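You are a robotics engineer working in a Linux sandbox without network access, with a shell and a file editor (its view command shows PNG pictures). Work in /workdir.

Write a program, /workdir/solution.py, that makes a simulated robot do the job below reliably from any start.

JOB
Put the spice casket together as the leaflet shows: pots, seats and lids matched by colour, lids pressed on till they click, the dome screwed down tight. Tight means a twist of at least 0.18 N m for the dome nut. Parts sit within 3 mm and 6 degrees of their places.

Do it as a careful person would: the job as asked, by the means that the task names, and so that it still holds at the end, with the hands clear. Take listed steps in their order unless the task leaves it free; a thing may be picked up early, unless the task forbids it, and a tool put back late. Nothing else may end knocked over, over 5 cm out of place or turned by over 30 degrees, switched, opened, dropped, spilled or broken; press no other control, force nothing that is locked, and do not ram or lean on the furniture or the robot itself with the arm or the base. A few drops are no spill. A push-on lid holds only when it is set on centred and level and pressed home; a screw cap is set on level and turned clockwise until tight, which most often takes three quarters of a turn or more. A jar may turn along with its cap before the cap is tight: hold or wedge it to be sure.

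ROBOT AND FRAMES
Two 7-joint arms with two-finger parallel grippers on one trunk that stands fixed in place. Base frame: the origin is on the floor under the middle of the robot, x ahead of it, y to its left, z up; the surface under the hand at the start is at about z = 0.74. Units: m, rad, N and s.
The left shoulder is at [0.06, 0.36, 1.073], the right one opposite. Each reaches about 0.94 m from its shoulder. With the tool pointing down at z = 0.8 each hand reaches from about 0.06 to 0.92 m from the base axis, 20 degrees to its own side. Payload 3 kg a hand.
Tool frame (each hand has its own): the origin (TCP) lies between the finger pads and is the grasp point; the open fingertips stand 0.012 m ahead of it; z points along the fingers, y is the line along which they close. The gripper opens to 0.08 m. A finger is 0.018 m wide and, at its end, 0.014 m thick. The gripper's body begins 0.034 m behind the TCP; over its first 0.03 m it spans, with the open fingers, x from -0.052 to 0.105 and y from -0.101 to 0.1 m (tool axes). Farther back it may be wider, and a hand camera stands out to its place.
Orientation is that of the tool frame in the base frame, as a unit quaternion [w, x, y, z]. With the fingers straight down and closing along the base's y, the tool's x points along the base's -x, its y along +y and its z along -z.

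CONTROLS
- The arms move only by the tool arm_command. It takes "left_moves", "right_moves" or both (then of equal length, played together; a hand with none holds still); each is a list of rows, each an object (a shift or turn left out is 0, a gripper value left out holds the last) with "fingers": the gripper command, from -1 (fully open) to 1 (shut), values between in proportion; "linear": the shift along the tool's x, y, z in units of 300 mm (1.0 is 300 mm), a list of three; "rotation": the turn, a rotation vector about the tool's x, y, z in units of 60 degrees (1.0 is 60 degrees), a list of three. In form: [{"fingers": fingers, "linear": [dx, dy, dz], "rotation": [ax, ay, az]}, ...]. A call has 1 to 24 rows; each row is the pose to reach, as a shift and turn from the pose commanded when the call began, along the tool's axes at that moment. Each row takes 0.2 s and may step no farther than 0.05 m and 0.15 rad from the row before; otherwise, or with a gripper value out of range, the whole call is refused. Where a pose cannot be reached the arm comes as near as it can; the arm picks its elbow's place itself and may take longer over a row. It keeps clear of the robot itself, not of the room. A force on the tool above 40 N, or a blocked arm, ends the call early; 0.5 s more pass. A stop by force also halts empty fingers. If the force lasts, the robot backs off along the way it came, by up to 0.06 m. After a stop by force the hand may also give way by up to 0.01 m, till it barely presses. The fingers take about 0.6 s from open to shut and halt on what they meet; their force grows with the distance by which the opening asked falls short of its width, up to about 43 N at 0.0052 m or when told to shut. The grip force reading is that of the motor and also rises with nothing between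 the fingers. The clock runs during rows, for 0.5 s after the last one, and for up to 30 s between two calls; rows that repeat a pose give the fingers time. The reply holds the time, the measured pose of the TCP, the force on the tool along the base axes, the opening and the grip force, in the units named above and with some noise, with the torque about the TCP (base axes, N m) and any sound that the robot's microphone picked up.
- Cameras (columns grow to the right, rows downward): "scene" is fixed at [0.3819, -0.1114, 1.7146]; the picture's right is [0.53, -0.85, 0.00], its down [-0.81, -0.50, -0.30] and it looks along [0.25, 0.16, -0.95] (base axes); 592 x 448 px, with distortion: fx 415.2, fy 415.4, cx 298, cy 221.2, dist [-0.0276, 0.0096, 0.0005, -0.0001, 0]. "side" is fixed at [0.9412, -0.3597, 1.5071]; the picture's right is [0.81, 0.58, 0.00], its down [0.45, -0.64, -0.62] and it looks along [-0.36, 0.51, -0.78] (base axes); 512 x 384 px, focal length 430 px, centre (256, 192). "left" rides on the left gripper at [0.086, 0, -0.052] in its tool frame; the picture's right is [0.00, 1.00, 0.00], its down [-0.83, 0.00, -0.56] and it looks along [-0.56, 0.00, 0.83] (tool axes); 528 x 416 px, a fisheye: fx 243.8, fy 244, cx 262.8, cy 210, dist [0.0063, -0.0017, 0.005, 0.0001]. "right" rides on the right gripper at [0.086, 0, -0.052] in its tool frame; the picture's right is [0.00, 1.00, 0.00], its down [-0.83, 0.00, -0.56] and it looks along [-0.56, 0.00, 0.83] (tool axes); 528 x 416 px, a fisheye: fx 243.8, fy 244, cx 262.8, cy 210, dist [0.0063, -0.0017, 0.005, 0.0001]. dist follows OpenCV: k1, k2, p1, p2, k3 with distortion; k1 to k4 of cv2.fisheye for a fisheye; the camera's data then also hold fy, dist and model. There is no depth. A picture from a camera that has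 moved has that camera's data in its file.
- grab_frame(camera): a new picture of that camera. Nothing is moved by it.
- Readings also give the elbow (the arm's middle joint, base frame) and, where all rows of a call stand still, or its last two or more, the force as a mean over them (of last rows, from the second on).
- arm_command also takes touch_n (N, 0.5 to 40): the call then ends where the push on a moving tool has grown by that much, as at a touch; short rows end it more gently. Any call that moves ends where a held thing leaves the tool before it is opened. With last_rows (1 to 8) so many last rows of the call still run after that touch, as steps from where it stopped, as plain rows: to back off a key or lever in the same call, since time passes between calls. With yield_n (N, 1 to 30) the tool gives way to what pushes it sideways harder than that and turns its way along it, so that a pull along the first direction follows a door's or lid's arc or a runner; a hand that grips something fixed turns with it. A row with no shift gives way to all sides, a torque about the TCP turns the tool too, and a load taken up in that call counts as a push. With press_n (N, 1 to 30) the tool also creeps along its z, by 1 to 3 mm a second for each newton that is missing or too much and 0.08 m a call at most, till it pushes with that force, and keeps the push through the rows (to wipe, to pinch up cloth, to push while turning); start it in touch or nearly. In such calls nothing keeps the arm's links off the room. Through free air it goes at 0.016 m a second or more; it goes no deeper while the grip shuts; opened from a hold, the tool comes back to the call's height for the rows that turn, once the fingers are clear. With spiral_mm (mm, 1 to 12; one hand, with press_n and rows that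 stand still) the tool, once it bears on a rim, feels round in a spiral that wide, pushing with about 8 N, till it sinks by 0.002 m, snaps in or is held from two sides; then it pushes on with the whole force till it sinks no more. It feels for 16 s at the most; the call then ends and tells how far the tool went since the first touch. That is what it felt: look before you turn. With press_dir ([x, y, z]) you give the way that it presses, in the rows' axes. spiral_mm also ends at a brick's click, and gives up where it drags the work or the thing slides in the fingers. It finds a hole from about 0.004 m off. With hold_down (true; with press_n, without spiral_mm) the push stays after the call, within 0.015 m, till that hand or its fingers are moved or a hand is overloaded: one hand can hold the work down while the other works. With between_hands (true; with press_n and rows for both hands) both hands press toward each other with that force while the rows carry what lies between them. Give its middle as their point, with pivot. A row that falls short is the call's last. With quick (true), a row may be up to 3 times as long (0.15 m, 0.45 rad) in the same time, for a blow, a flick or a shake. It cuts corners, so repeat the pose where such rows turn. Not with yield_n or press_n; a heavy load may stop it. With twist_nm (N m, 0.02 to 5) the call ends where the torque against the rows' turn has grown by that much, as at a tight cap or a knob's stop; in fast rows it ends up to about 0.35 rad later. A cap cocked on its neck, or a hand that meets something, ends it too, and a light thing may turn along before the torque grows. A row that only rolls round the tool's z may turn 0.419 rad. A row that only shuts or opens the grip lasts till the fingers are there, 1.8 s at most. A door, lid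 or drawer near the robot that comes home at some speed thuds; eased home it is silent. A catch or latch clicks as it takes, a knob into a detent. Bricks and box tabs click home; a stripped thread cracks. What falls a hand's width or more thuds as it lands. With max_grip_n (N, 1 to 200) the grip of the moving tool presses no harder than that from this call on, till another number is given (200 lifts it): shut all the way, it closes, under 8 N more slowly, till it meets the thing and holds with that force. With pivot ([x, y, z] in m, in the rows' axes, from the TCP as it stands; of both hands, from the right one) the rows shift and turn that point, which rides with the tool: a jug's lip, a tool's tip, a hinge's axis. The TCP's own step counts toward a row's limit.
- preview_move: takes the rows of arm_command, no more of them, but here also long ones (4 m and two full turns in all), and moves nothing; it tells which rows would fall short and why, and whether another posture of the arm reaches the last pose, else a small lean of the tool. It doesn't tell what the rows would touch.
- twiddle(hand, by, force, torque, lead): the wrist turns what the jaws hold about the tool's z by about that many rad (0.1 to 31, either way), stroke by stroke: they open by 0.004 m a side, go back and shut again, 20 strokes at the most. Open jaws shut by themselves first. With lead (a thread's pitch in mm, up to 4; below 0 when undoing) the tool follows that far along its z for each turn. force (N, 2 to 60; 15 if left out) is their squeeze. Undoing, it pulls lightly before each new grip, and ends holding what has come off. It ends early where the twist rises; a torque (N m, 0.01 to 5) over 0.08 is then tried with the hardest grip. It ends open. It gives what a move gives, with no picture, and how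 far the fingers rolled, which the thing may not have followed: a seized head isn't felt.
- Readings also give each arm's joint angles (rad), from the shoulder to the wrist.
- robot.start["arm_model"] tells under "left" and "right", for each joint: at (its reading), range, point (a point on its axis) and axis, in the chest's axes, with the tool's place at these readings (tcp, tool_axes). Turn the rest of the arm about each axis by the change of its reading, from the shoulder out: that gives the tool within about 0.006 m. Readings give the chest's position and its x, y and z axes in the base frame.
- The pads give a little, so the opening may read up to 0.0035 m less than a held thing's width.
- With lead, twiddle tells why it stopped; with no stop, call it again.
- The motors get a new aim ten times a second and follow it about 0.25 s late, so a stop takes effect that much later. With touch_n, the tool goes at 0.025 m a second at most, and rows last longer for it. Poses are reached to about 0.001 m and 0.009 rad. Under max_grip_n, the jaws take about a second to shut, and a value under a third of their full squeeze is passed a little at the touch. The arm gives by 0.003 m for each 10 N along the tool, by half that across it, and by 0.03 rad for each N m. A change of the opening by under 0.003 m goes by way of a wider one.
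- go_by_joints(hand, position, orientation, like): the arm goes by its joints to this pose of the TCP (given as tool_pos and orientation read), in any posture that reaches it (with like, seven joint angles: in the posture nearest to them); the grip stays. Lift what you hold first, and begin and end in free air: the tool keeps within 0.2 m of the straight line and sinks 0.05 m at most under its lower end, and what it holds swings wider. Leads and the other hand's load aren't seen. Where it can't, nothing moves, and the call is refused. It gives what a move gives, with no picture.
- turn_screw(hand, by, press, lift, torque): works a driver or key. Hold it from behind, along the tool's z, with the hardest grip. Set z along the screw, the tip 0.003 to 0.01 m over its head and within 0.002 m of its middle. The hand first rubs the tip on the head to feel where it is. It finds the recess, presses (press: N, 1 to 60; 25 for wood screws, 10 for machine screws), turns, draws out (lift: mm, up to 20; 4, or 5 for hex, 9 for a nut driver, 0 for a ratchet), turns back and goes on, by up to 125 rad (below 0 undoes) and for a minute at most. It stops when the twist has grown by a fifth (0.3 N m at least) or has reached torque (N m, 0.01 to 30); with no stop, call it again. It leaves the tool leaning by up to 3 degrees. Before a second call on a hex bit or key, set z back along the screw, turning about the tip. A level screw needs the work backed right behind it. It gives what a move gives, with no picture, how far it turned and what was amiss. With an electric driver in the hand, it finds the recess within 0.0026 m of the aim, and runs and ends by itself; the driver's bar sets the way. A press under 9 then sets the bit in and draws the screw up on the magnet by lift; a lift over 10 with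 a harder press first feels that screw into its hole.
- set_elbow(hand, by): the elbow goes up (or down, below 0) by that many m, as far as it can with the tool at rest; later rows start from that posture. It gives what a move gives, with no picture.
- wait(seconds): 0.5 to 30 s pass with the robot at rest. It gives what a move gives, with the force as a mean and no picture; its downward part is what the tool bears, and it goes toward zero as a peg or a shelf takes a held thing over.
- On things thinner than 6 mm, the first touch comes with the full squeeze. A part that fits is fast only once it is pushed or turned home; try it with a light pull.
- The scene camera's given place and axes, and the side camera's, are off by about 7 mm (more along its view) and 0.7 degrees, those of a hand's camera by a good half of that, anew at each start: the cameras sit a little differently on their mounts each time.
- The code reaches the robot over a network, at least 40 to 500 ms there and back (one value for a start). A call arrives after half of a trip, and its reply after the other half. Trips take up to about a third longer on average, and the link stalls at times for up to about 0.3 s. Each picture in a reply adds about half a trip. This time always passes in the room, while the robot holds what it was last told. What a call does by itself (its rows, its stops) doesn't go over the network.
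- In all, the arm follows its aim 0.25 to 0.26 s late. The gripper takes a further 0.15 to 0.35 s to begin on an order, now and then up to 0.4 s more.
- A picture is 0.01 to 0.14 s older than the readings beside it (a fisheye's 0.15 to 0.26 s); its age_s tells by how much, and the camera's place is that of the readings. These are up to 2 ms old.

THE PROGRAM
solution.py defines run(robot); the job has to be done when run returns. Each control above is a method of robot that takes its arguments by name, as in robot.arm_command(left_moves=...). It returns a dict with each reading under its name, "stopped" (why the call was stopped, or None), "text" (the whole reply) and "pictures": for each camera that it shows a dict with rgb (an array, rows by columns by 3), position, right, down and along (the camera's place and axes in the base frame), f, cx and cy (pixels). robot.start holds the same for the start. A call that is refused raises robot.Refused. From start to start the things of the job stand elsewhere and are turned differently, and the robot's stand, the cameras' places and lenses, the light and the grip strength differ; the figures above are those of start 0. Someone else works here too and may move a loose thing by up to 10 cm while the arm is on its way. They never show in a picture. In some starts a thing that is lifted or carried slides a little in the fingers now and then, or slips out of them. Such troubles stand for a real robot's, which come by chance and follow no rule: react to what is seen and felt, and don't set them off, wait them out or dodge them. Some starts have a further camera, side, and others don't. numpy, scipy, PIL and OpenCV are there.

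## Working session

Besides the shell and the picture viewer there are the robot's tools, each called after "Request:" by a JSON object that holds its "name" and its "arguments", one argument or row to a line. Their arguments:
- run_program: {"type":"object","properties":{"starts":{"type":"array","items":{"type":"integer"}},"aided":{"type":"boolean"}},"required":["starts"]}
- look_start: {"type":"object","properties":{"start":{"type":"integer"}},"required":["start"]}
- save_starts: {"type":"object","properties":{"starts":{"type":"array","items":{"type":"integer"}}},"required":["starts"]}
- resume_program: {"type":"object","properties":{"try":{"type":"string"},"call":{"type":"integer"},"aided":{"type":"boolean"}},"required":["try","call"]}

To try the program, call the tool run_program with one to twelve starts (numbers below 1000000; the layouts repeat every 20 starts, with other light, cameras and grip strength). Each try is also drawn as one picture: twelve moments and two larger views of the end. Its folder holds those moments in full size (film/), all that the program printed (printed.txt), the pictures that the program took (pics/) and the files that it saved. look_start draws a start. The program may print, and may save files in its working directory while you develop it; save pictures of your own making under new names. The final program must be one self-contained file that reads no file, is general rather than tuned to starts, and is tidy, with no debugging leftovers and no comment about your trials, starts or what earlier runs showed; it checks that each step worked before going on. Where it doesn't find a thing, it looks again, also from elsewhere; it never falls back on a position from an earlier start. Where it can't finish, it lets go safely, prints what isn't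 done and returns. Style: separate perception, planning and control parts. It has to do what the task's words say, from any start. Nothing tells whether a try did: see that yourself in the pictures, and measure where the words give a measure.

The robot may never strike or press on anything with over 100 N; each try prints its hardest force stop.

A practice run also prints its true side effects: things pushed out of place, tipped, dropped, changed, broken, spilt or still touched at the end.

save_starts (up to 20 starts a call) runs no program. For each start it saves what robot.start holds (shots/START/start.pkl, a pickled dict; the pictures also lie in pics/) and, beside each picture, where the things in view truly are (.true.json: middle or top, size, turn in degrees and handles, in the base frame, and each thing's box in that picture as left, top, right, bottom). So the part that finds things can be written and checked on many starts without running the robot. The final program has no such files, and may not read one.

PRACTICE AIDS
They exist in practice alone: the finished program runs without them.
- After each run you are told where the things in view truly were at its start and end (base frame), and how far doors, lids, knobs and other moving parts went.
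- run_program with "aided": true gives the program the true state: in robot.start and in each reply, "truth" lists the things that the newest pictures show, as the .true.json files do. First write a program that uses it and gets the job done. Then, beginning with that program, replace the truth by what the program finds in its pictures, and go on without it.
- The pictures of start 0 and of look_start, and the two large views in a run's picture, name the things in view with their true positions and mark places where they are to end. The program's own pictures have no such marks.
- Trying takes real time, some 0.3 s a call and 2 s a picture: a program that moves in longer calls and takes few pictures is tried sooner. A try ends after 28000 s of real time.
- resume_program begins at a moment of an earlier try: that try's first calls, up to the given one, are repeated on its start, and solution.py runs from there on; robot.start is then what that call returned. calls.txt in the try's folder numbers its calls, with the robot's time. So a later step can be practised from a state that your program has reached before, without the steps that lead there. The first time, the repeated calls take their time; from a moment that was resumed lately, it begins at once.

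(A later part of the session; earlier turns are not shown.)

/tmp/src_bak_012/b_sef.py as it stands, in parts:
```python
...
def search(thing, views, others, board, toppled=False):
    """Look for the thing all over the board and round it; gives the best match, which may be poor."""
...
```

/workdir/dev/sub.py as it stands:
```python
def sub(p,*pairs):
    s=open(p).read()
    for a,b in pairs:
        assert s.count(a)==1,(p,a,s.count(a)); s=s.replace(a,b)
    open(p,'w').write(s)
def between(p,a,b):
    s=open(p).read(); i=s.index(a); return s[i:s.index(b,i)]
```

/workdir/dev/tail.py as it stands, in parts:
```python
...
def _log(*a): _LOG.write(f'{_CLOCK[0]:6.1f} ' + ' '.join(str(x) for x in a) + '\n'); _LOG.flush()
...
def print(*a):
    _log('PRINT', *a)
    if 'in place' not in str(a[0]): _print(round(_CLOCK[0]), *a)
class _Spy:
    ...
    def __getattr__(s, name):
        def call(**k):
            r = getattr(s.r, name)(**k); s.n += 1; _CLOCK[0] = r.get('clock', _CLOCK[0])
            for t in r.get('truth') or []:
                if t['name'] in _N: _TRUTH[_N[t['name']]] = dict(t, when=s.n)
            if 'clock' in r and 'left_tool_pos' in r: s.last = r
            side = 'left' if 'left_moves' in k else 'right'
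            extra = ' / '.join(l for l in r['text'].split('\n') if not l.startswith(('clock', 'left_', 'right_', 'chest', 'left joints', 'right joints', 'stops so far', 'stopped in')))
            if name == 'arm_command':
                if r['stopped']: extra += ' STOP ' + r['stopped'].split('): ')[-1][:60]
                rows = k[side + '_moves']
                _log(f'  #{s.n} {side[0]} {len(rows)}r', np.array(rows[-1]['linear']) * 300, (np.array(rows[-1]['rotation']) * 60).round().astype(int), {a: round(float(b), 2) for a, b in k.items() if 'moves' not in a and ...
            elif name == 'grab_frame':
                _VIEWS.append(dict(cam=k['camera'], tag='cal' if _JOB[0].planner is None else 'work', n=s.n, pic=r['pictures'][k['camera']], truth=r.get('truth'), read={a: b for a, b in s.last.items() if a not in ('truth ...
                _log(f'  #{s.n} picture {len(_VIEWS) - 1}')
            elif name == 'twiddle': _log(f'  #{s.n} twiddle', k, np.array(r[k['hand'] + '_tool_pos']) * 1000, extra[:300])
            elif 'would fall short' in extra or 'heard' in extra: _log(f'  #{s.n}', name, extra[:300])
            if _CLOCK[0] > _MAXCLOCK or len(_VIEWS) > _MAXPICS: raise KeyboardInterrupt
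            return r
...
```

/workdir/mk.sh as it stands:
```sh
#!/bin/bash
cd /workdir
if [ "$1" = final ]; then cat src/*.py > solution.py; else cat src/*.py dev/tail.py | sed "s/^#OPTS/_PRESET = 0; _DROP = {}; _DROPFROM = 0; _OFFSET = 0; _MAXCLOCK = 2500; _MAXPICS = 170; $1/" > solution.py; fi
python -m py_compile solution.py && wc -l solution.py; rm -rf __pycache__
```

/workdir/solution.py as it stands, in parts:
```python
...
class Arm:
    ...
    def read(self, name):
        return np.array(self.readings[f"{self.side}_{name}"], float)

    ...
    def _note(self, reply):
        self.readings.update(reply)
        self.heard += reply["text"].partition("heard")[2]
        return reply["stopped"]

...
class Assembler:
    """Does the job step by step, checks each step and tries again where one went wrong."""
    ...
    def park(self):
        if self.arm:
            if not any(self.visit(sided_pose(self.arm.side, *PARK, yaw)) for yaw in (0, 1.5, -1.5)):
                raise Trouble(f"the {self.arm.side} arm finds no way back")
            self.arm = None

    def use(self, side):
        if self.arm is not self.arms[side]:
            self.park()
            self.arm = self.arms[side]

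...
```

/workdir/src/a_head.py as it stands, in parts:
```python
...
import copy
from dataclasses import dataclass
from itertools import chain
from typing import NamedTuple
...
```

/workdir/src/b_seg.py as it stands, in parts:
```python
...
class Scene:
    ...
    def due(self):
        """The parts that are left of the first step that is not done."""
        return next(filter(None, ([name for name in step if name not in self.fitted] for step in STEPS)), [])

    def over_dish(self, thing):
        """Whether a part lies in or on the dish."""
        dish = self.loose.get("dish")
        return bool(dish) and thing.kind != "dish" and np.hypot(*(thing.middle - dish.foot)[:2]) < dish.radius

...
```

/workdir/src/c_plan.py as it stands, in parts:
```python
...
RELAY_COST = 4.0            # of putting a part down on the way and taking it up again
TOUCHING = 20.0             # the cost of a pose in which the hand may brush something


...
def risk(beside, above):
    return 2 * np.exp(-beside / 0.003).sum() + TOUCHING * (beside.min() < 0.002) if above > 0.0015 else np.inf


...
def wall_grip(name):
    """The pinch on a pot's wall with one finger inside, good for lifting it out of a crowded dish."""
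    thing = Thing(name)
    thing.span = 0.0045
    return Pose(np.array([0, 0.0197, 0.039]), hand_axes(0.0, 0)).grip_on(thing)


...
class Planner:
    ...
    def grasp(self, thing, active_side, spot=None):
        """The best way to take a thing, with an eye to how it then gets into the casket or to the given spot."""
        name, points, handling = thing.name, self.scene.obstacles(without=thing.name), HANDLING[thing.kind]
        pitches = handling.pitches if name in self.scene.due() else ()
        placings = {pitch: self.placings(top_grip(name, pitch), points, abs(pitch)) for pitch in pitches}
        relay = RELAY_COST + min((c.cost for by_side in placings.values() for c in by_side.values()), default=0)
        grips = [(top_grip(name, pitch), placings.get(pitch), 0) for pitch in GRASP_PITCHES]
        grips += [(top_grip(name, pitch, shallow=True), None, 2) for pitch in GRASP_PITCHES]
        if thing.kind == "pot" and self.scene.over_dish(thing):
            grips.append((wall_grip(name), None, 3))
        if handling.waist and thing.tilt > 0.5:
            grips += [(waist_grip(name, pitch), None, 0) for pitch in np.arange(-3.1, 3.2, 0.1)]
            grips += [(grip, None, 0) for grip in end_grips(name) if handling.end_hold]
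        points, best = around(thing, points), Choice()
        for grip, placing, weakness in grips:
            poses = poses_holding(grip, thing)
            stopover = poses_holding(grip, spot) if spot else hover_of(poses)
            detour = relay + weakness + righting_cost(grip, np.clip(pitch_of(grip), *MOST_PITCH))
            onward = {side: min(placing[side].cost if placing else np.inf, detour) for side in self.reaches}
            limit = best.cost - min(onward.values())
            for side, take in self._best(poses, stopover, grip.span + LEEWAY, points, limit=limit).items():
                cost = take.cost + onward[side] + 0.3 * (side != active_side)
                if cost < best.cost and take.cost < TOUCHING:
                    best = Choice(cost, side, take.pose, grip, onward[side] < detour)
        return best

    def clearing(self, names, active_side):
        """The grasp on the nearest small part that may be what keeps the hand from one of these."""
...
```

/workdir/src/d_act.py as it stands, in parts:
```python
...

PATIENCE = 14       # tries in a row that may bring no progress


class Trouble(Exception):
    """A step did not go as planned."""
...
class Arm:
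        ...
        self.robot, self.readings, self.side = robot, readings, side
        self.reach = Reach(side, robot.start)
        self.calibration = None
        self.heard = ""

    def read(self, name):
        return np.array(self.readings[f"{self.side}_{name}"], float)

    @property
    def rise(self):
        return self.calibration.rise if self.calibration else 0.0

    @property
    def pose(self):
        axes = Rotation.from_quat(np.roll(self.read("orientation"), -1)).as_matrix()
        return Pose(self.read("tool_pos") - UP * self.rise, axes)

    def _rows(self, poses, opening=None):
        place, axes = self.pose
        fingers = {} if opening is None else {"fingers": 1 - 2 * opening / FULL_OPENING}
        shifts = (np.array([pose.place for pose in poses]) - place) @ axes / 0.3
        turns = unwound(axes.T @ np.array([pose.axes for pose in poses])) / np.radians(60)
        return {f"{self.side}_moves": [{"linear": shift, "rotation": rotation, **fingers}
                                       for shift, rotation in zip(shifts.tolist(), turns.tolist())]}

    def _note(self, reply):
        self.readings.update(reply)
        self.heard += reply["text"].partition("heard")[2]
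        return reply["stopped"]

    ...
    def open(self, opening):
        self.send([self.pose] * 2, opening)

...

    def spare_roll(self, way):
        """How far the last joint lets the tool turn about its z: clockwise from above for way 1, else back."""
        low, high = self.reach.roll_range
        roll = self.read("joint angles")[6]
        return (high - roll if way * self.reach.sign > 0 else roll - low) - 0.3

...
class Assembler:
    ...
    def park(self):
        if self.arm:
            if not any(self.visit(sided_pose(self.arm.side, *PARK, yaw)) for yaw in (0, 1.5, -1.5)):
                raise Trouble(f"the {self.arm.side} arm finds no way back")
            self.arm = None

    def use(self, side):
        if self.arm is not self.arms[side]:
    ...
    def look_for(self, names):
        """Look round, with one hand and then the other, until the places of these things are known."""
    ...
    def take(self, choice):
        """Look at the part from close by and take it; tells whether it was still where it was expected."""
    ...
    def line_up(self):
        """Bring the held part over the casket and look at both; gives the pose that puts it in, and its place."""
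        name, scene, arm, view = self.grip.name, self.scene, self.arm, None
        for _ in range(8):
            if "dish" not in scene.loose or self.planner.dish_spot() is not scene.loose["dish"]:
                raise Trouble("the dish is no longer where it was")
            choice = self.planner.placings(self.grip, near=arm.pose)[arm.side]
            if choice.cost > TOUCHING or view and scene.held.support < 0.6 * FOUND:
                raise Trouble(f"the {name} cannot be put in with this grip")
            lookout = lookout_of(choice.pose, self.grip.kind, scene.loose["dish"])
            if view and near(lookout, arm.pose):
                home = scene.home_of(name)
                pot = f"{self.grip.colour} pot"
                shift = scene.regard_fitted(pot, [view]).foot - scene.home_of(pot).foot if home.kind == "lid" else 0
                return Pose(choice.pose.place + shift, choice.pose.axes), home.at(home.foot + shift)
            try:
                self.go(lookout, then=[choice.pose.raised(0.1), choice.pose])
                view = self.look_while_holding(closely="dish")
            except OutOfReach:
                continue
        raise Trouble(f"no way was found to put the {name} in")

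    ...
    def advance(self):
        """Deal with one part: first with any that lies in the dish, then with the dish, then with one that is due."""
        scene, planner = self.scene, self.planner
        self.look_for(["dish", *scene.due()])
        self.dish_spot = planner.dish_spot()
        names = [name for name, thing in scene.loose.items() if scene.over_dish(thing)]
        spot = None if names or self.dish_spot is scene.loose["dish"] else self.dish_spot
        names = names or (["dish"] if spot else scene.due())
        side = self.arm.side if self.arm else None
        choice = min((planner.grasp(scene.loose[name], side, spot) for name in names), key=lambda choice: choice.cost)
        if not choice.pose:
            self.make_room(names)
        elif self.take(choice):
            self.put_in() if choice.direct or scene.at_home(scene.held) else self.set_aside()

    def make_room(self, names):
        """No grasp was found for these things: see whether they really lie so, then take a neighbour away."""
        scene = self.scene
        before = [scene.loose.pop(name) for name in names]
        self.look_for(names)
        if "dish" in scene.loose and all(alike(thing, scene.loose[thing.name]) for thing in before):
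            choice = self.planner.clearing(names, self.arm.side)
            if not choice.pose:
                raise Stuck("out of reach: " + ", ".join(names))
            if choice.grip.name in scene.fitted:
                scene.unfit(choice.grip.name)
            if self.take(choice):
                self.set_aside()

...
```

```bash
cd /workdir && cat > dev/flips.py <<'EOF'
import re,sys,glob
for d in sys.argv[1:]:
    prev={}
    for l in open(d+'/log.txt'):
        m=re.search(r"#(\d+) ([lr]) \d+r .*-> \[(.*?)\].* q \[(.*?)\]",l)
        if m:
            q=[float(x) for x in m.group(4).split()]; s=m.group(2); p=[round(float(x)) for x in m.group(3).split()]
            if s in prev and (abs(q[0])>1.6)!=(abs(prev[s][0][0])>1.6): print(d[5:],m.group(1),s,prev[s],'->',q,p)
            prev[s]=(q,p)
EOF
python dev/flips.py runs/01[4-8]_start* | cut -c1-170
```

```text
014_start63 226 r ([0.7, 0.5, 1.2, -0.8], [400, -500, 1079]) -> [2.0, 1.1, 1.0, 0.7] [596, -217, 830]
014_start63 274 r ([2.4, 0.6, 1.0, -2.0], [595, 84, 910]) -> [0.6, 0.4, 1.2, -0.8] [400, -499, 1080]
014_start63 346 r ([0.6, 0.4, 1.2, -0.8], [400, -499, 1080]) -> [2.0, 1.3, 1.3, 1.0] [579, -12, 940]
014_start63 358 r ([1.9, 0.8, 1.5, 0.1], [541, -356, 924]) -> [1.6, 1.0, 0.7, 0.3] [436, -111, 908]
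014_start63 362 r ([1.6, 1.0, 0.7, 0.3], [436, -111, 908]) -> [2.0, 0.4, 1.5, -0.6] [538, -170, 913]
014_start63 391 r ([2.0, 0.8, 1.5, 0.1], [541, -362, 918]) -> [1.6, 0.9, 0.6, 0.4] [437, -107, 913]
014_start63 395 r ([1.6, 0.9, 0.6, 0.4], [437, -107, 913]) -> [2.1, 0.4, 1.4, -0.6] [538, -172, 910]
014_start63 411 r ([1.9, -0.1, 0.7, -1.8], [619, -208, 983]) -> [0.7, 0.5, 1.2, -0.8] [401, -501, 1083]
015_start68 363 r ([-0.8, 0.1, 0.5, -1.8], [662, -51, 855]) -> [-2.5, 0.5, 1.2, -0.8] [397, -499, 1084]
015_start69 326 r ([1.0, -0.8, 1.3, -2.5], [585, 177, 914]) -> [2.3, -0.6, 1.1, -0.3] [441, -350, 1042]
016_start75 336 l ([0.8, 0.6, 1.3, -0.9], [400, 500, 1080]) -> [2.4, 0.7, 1.0, -2.1] [656, -61, 855]
016_start75 383 l ([1.7, 1.1, 1.2, 0.0], [598, 195, 907]) -> [0.8, 0.6, 1.3, -0.9] [399, 498, 1079]
016_start78 272 l ([1.3, -0.8, 0.9, -2.6], [579, 246, 913]) -> [2.3, -0.6, 1.2, -0.5] [436, 449, 1050]
016_start78 401 l ([1.8, 0.9, 1.2, -0.8], [653, 219, 951]) -> [0.9, 0.7, 1.3, -1.0] [401, 498, 1078]
016_start87 304 l ([1.2, -0.8, 1.1, -2.2], [681, 245, 951]) -> [2.3, -0.6, 1.3, -0.0] [421, 478, 1074]
016_start87 375 l ([2.3, 0.7, 1.1, -3.6], [746, 248, 905]) -> [1.1, 0.8, 1.3, -1.5] [470, 448, 1049]
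017_start82 318 r ([0.9, -0.9, 1.1, -0.3], [678, 21, 824]) -> [2.3, -0.7, 1.4, 0.2] [400, -502, 1078]
017_start82 320 l ([0.8, 0.6, 1.3, -0.9], [400, 500, 1081]) -> [2.2, 0.9, 1.1, -1.4] [679, 31, 855]
017_start82 450 l ([2.0, 1.1, 1.1, 0.8], [630, 64, 822]) -> [0.7, 0.5, 1.2, -0.8] [399, 500, 1079]
017_start82 452 r ([2.3, -0.7, 1.4, 0.2], [400, -502, 1078]) -> [1.0, -1.0, 1.1, -1.1] [635, 61, 850]
017_start82 472 r ([1.1, -0.8, 1.2, -1.1], [614, 196, 893]) -> [2.2, -0.7, 1.4, 0.2] [399, -497, 1080]
017_start82 474 l ([0.7, 0.5, 1.2, -0.8], [399, 500, 1079]) -> [2.4, 0.7, 0.8, -1.7] [631, 79, 853]
017_start82 482 l ([2.2, 0.9, 0.9, -0.5], [633, 70, 824]) -> [0.7, 0.5, 1.2, -0.8] [398, 500, 1078]
017_start83 227 r ([0.8, 0.6, 1.3, -0.9], [400, -500, 1080]) -> [2.2, 0.9, 0.8, -1.2] [598, -216, 831]
017_start83 344 r ([1.9, 1.0, 1.1, 0.3], [618, 63, 917]) -> [0.7, 0.5, 1.2, -0.8] [402, -502, 1080]
017_start83 449 r ([0.7, 0.5, 1.2, -0.8], [402, -502, 1080]) -> [2.2, 1.0, 1.1, 0.7] [763, -206, 846]
017_start83 507 r ([2.1, 0.9, 1.3, -1.1], [618, 104, 952]) -> [0.8, 0.6, 1.3, -0.9] [399, -499, 1082]
017_start84 283 r ([1.0, -0.9, 1.3, -1.1], [596, 138, 912]) -> [2.2, -0.7, 1.4, 0.2] [404, -502, 1079]
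017_start84 324 r ([2.2, -0.7, 1.4, 0.2], [404, -502, 1079]) -> [1.2, -1.2, 1.2, -1.6] [669, -249, 844]
017_start89 362 r ([0.9, -1.0, 1.1, -1.6], [547, 204, 903]) -> [2.3, -0.6, 1.3, 0.0] [418, -417, 1067]
017_start92 197 l ([1.6, -0.7, 0.3, -3.1], [488, 278, 899]) -> [1.7, -0.9, 0.3, -3.1] [456, 303, 887]
017_start92 201 l ([1.7, -0.9, 0.3, -3.1], [456, 303, 887]) -> [0.7, -1.2, 0.1, -2.7] [489, 281, 808]
017_start92 295 l ([1.5, -0.6, 0.6, -2.9], [484, 271, 884]) -> [1.8, -0.6, 0.8, -2.8] [484, 270, 936]
017_start92 396 l ([1.9, 0.7, 0.7, -2.5], [719, 349, 979]) -> [0.9, 0.8, 1.5, -1.1] [399, 500, 1078]
017_start92 574 l ([0.9, 0.8, 1.5, -1.1], [399, 500, 1078]) -> [2.3, 0.6, 1.0, -3.3] [707, 444, 908]
017_start92 633 l ([1.9, 0.6, 0.7, -2.5], [722, 351, 980]) -> [0.9, 0.8, 1.5, -1.1] [399, 499, 1078]
017_start92 736 l ([1.6, 1.2, 1.1, -2.6], [532, 284, 894]) -> [1.8, 0.8, 0.8, -3.6] [547, 255, 892]
017_start92 753 l ([1.9, 1.0, 1.9, -0.1], [642, 500, 919]) -> [1.6, 1.3, 1.0, -0.2] [540, 249, 909]
017_start92 757 l ([1.6, 1.3, 1.0, -0.2], [540, 249, 909]) -> [1.9, 0.6, 1.5, -1.0] [640, 310, 912]
017_start92 773 l ([1.8, 0.7, 0.7, -2.5], [720, 351, 978]) -> [0.9, 0.8, 1.5, -1.1] [400, 501, 1081]
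018_start82 363 r ([0.9, -0.9, 1.1, -0.8], [690, -10, 824]) -> [2.3, -0.6, 1.3, 0.2] [400, -499, 1082]
018_start82 365 l ([0.9, 0.6, 1.3, -1.0], [401, 500, 1081]) -> [2.1, 1.0, 1.2, -0.8] [683, -3, 856]
018_start82 406 l ([1.8, 0.9, 1.1, -0.6], [624, 232, 951]) -> [0.8, 0.6, 1.3, -0.9] [400, 501, 1080]
018_start85 160 r ([0.5, 0.3, 1.2, -0.6], [400, -500, 1079]) -> [2.1, 0.9, 0.9, 0.8] [487, 14, 856]
018_start85 269 r ([2.0, 1.1, 1.4, 1.0], [651, 115, 912]) -> [0.7, 0.5, 1.2, -0.8] [398, -501, 1077]
018_start85 342 l ([1.2, -0.6, 0.9, -2.0], [580, 129, 950]) -> [2.3, -0.6, 1.3, 0.1] [407, 486, 1077]
018_start88 416 r ([-0.8, -0.6, 1.3, 0.1], [400, -500, 1081]) -> [-2.2, -1.3, 0.6, -1.8] [771, -229, 878]
018_start88 435 r ([-1.9, -1.8, 1.4, -1.1], [663, -52, 835]) -> [-1.0, -1.0, 1.8, 0.5] [399, -500, 1080]
018_start92 210 l ([0.7, -1.2, 0.1, -2.7], [485, 288, 808]) -> [1.7, -0.8, 0.3, -3.1] [456, 310, 886]
018_start92 214 l ([1.7, -0.8, 0.3, -3.1], [456, 310, 886]) -> [0.5, -0.4, 0.5, -0.4] [588, 119, 846]
018_start92 292 l ([1.5, -0.3, 0.5, -2.7], [480, 264, 888]) -> [1.9, -0.5, 0.7, -2.5] [478, 264, 937]
018_start92 349 l ([1.7, 0.9, 0.5, -0.0], [541, 249, 910]) -> [0.6, 0.4, 1.2, -0.8] [399, 498, 1082]
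018_start92 370 l ([0.6, 0.4, 1.2, -0.8], [399, 498, 1082]) -> [2.2, 1.0, 1.1, 0.9] [710, 14, 828]
018_start92 450 l ([1.8, 1.1, 1.9, -0.1], [640, 499, 920]) -> [1.6, 1.5, 1.1, -0.3] [540, 250, 910]
018_start92 454 l ([1.6, 1.5, 1.1, -0.3], [540, 250, 910]) -> [1.8, 0.7, 1.6, -1.1] [639, 310, 909]
018_start92 470 l ([1.8, 0.8, 0.8, -2.5], [721, 349, 981]) -> [1.0, 0.8, 1.5, -1.1] [399, 500, 1079]
018_start92 654 l ([1.6, 1.3, 1.2, -2.6], [530, 290, 891]) -> [1.8, 0.8, 0.8, -3.6] [546, 261, 892]
018_start92 658 l ([1.8, 0.8, 0.8, -3.6], [546, 261, 892]) -> [1.4, 1.1, 1.2, -1.2] [503, 347, 950]
018_start92 663 l ([1.3, 1.1, 1.4, 0.0], [482, 393, 978]) -> [1.9, 1.0, 1.5, -1.0] [788, 522, 974]
018_start92 695 l ([2.0, 0.9, 1.8, -0.1], [639, 499, 920]) -> [1.6, 1.3, 0.8, -0.2] [540, 251, 909]
018_start92 699 l ([1.6, 1.3, 0.8, -0.2], [540, 251, 909]) -> [2.0, 0.6, 1.5, -1.0] [639, 310, 907]
018_start92 719 l ([1.7, 1.0, 0.9, -2.0], [514, 292, 890]) -> [1.6, 1.2, 1.0, -0.7] [494, 268, 893]
018_start92 731 l ([1.2, 1.0, 1.2, -0.4], [452, 424, 974]) -> [2.1, 0.8, 1.4, -1.1] [793, 537, 980]
018_start92 783 l ([1.9, 0.7, 0.7, -2.5], [717, 350, 979]) -> [0.9, 0.8, 1.5, -1.1] [399, 499, 1080]
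018_start96 435 r ([-0.9, -0.8, 1.4, 0.3], [398, -499, 1078]) -> [-2.0, -1.3, 1.2, -1.5] [794, -174, 831]
018_start96 452 r ([-1.9, -1.4, 1.2, -1.2], [652, -66, 852]) -> [-0.9, -0.8, 1.5, 0.3] [402, -501, 1081]
018_start96 537 r ([-0.9, -0.8, 1.5, 0.3], [402, -501, 1081]) -> [-1.9, -1.0, 1.1, -0.8] [845, -278, 838]
018_start96 577 r ([-1.9, -1.5, 1.5, -0.6], [651, -66, 825]) -> [-1.0, -0.9, 1.7, 0.4] [399, -500, 1081]
018_start98 317 l ([1.2, -0.6, 0.8, -2.8], [569, 248, 911]) -> [2.3, -0.6, 1.2, -0.5] [436, 447, 1052]
018_start98 362 l ([2.3, -0.6, 1.3, 0.2], [400, 501, 1079]) -> [1.0, -0.7, 0.8, 0.3] [621, 442, 894]
```

```bash
cd /workdir && cat src/*.py > solution.py && cat >> solution.py <<'EOF'

def run(robot):
    np.set_printoptions(suppress=True, precision=3, linewidth=200)
    job = Assembler(robot)
    for side in ("left", "right"):
        job.use(side); job.park(); arm = job.arms[side]
        for like in ([-2.3, 0.4, 2.3, 2.4, -0.6, 1.3, 0.2], [0, -0.3, 0, 2.4, 0, 1, -0.4], [-1.0, -0.4, 0.9, 2.4, 0.8, 1.3, -1], [0, 0, 0, 2.2, 0, 1, 0]):
            t = arm.readings["clock"]
            try:
                r = robot.go_by_joints(hand=side, position=arm.read("tool_pos").tolist(), orientation=arm.read("orientation").tolist(), like=like)
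                arm._note(r)
                print(side, like, '->', arm.read("joint angles"), arm.read("tool_pos"), arm.read("elbow"), round(r["clock"] - t, 1), r["stopped"], [l for l in r["text"].split("\n") if not l.startswith(("left", "right", "chest", "clock"))])
            except robot.Refused as e:
                print(side, like, "refused", e)
EOF
```

```text
(no output)
```

Request:
{"name": "run_program", "arguments": {
  "starts": [0],
  "aided": true
}}

```text
start 0: the program ran to its end; ended at 36 s after 12 calls; force stops 0; side effects: none; picture: runs/020_start0/film.png
truly, at the start (base frame, m): casket dish middle [0.682, 0.192, 0.807], turned -90.0 degrees; red spice pot middle [0.762, 0.057, 0.771], turned -90.0 degrees; green spice pot middle [0.533, -0.064, 0.759], turned -45.0 degrees; blue spice pot middle [0.538, 0.097, 0.759], turned -157.0 degrees; white spice pot middle [0.762, -0.019, 0.771], turned -90.0 degrees; engraved dome middle [0.683, 0.379, 0.796], turned -90.0 degrees; red pot lid middle [0.602, -0.019, 0.763], turned -90.0 degrees; green pot lid middle [0.682, 0.057, 0.763], turned -90.0 degrees; blue pot lid middle [0.787, -0.124, 0.763], turned 96.0 degrees; white pot lid middle [0.682, -0.019, 0.763], turned -90.0 degrees; dome nut middle [0.713, -0.18, 0.755], turned -70.0 degrees; blue work board middle [0.682, 0.167, 0.746], turned -90.0 degrees; tumbler middle [0.575, -0.263, 0.769], turned -90.0 degrees; tumbler middle [0.575, -0.182, 0.769], turned -90.0 degrees; tumbler middle [0.575, -0.344, 0.769], turned -90.0 degrees; casket leaflet middle [0.935, 0.194, 0.873], turned -85.0 degrees
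truly, at the end (base frame, m): casket dish middle [0.682, 0.192, 0.807], turned -90.0 degrees; red spice pot middle [0.762, 0.057, 0.771], turned -90.0 degrees; green spice pot middle [0.533, -0.064, 0.759], turned -45.0 degrees; blue spice pot middle [0.538, 0.097, 0.759], turned -157.0 degrees; white spice pot middle [0.762, -0.019, 0.771], turned -90.0 degrees; engraved dome middle [0.683, 0.379, 0.796], turned -90.0 degrees; red pot lid middle [0.602, -0.019, 0.763], turned -90.0 degrees; green pot lid middle [0.682, 0.057, 0.763], turned -90.0 degrees; blue pot lid middle [0.787, -0.124, 0.763], turned 96.0 degrees; white pot lid middle [0.682, -0.019, 0.763], turned -90.0 degrees; dome nut middle [0.713, -0.18, 0.755], turned -70.0 degrees; brown carton left bottom flap middle [0.388, -0.49, 0.748], turned to 0.0 degrees (shut 90.0, open 0.0); brown carton left wall middle [0.465, -0.49, 0.748], turned to 2.0 degrees (shut 90.0, open 0.0); brown carton front bottom flap middle [0.384, -0.52, 0.742], turned to 0.0 degrees (shut 90.0, open 0.0); brown carton middle [0.465, -0.52, 0.742], turned -90.0 degrees; brown carton left top flap middle [0.543, -0.49, 0.748], turned to 0.0 degrees (shut 90.0, open 0.0)
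truly, parts that move: brown carton left bottom flap turns from 90 (shut) to 0 (open) degrees: 0 at the start, 0 to 0 on the way, 0 at the end; brown carton left wall turns from 90 (shut) to 0 (open) degrees: 2 at the start, 2 to 2 on the way, 2 at the end; brown carton front bottom flap turns from 90 (shut) to 0 (open) degrees: 0 at the start, 0 to 0 on the way, 0 at the end; brown carton left top flap turns from 90 (shut) to 0 (open) degrees: 0 at the start, 0 to 0 on the way, 0 at the end
left [-2.3, 0.4, 2.3, 2.4, -0.6, 1.3, 0.2] -> [-2.473  0.944  2.253  2.55  -0.696  1.367  0.206] [0.4   0.502 1.078] [-0.078  0.548  1.302] 5.7 None []
left [0, -0.3, 0, 2.4, 0, 1, -0.4] -> [-0.271 -0.569 -0.113  2.604 -0.068  1.105 -0.342] [0.4   0.501 1.078] [-0.04   0.343  1.382] 5.5 None []
left [-1.0, -0.4, 0.9, 2.4, 0.8, 1.3, -1] -> [-1.168 -0.74   0.684  2.583  0.478  1.211 -0.812] [0.4   0.501 1.078] [0.042 0.186 1.347] 2.4 None []
left [0, 0, 0, 2.2, 0, 1, 0] -> [-0.403 -0.571  0.007  2.609  0.005  1.096 -0.403] [0.4   0.502 1.078] [-0.035  0.321  1.383] 2.1 None []
right [-2.3, 0.4, 2.3, 2.4, -0.6, 1.3, 0.2] -> [-2.473  0.956  2.264  2.559 -0.693  1.37   0.22 ] [ 0.398 -0.497  1.079] [-0.083 -0.552  1.296] 5.3 None []
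right [0, -0.3, 0, 2.4, 0, 1, -0.4] -> [-0.279 -0.585 -0.098  2.611 -0.054  1.11  -0.337] [ 0.398 -0.497  1.079] [-0.043 -0.337  1.381] 5.5 None []
right [-1.0, -0.4, 0.9, 2.4, 0.8, 1.3, -1] -> [-1.122 -0.738  0.651  2.59   0.459  1.211 -0.777] [ 0.398 -0.497  1.079] [ 0.035 -0.189  1.349] 2.3 None []
right [0, 0, 0, 2.2, 0, 1, 0] -> [-0.4   -0.585  0.01   2.616  0.019  1.107 -0.393] [ 0.398 -0.496  1.079] [-0.034 -0.318  1.384] 2.1 None []
```

```bash
cd /workdir && rm -rf src_bak_ctx && cp -r src src_bak_ctx && python - <<'EOF'
import sys; sys.path.insert(0,'dev')
from sub import *
sub('src/c_plan.py',
 ("TOUCHING = 20.0             # the cost of a pose in which the hand may brush something\n",""),
 ("    return 2 * np.exp(-beside / 0.003).sum() + TOUCHING * (beside.min() < 0.002) if above > 0.0015 else np.inf\n",
  "    \"\"\"The cost of narrow gaps; it is infinite where the hand may brush something.\"\"\"\n"
  "    return 2 * np.exp(-beside / 0.003).sum() if beside.min() > 0.002 and above > 0.0015 else np.inf\n"),
 ("                if cost < best.cost and take.cost < TOUCHING:\n","                if cost < best.cost:\n"),
 ("""        if thing.kind == "pot" and self.scene.over_dish(thing):
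            grips.append((wall_grip(name), None, 3))
""","""        if self.scene.over_dish(thing):
            relay = min(relay, 5 * RELAY_COST)      # it has to come out even if it cannot go in yet
            grips += [(wall_grip(name), None, 3)] if thing.kind == "pot" else []
"""))
sub('src/d_act.py',
 ("            if choice.cost > TOUCHING or view and","            if not choice.pose or view and"),
 ("PATIENCE = 14       # tries in a row that may bring no progress\n",
  "PATIENCE = 14       # tries in a row that may bring no progress\nEASY_POSTURE = [0, 0, 0, 2.2, 0, 1, 0]\n"),
 ("""    def spare_roll(self, way):
""","""    @property
    def swivel(self):
        \"\"\"How far the elbow has wandered round; far round, it leaves the shoulder's joints little room.\"\"\"
        return abs(self.read("joint angles")[2])

    def unwind(self):
        \"\"\"Bring the elbow back over the shoulder, with the tool at rest.\"\"\"
        position, orientation = self.read("tool_pos").tolist(), self.read("orientation").tolist()
        with suppress(self.robot.Refused):
            self._note(self.robot.go_by_joints(hand=self.side, position=position, orientation=orientation,
                                               like=EASY_POSTURE))

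    def spare_roll(self, way):
"""),
 ("""                raise Trouble(f"the {self.arm.side} arm finds no way back")
""","""                raise Trouble(f"the {self.arm.side} arm finds no way back")
            if self.arm.swivel > 0.4:
                self.arm.unwind()
"""),
 ("""        self.look_for(["dish", *scene.due()])
        self.dish_spot""","""        self.look_for(["dish", *scene.due()])
        if self.arm and self.arm.swivel > 1.9:
            self.park()
        self.dish_spot"""),
 ("self.planner.clearing(names, self.arm.side)","self.planner.clearing(names, self.arm and self.arm.side)"),
 ("side = self.arm.side if self.arm else None","side = self.arm and self.arm.side"))
sub('src/a_head.py',("from dataclasses import dataclass\n","from contextlib import suppress\nfrom dataclasses import dataclass\n"))
sub('dev/tail.py',("            elif name == 'twiddle':","            elif name == 'go_by_joints': _log(f'  #{s.n} UNWIND', k['hand'], r[k['hand'] + '_joint angles'])\n            elif name == 'twiddle':"))
EOF
grep -n TOUCHING src/*.py; ./mk.sh ""
```

```text
2044 solution.py
```

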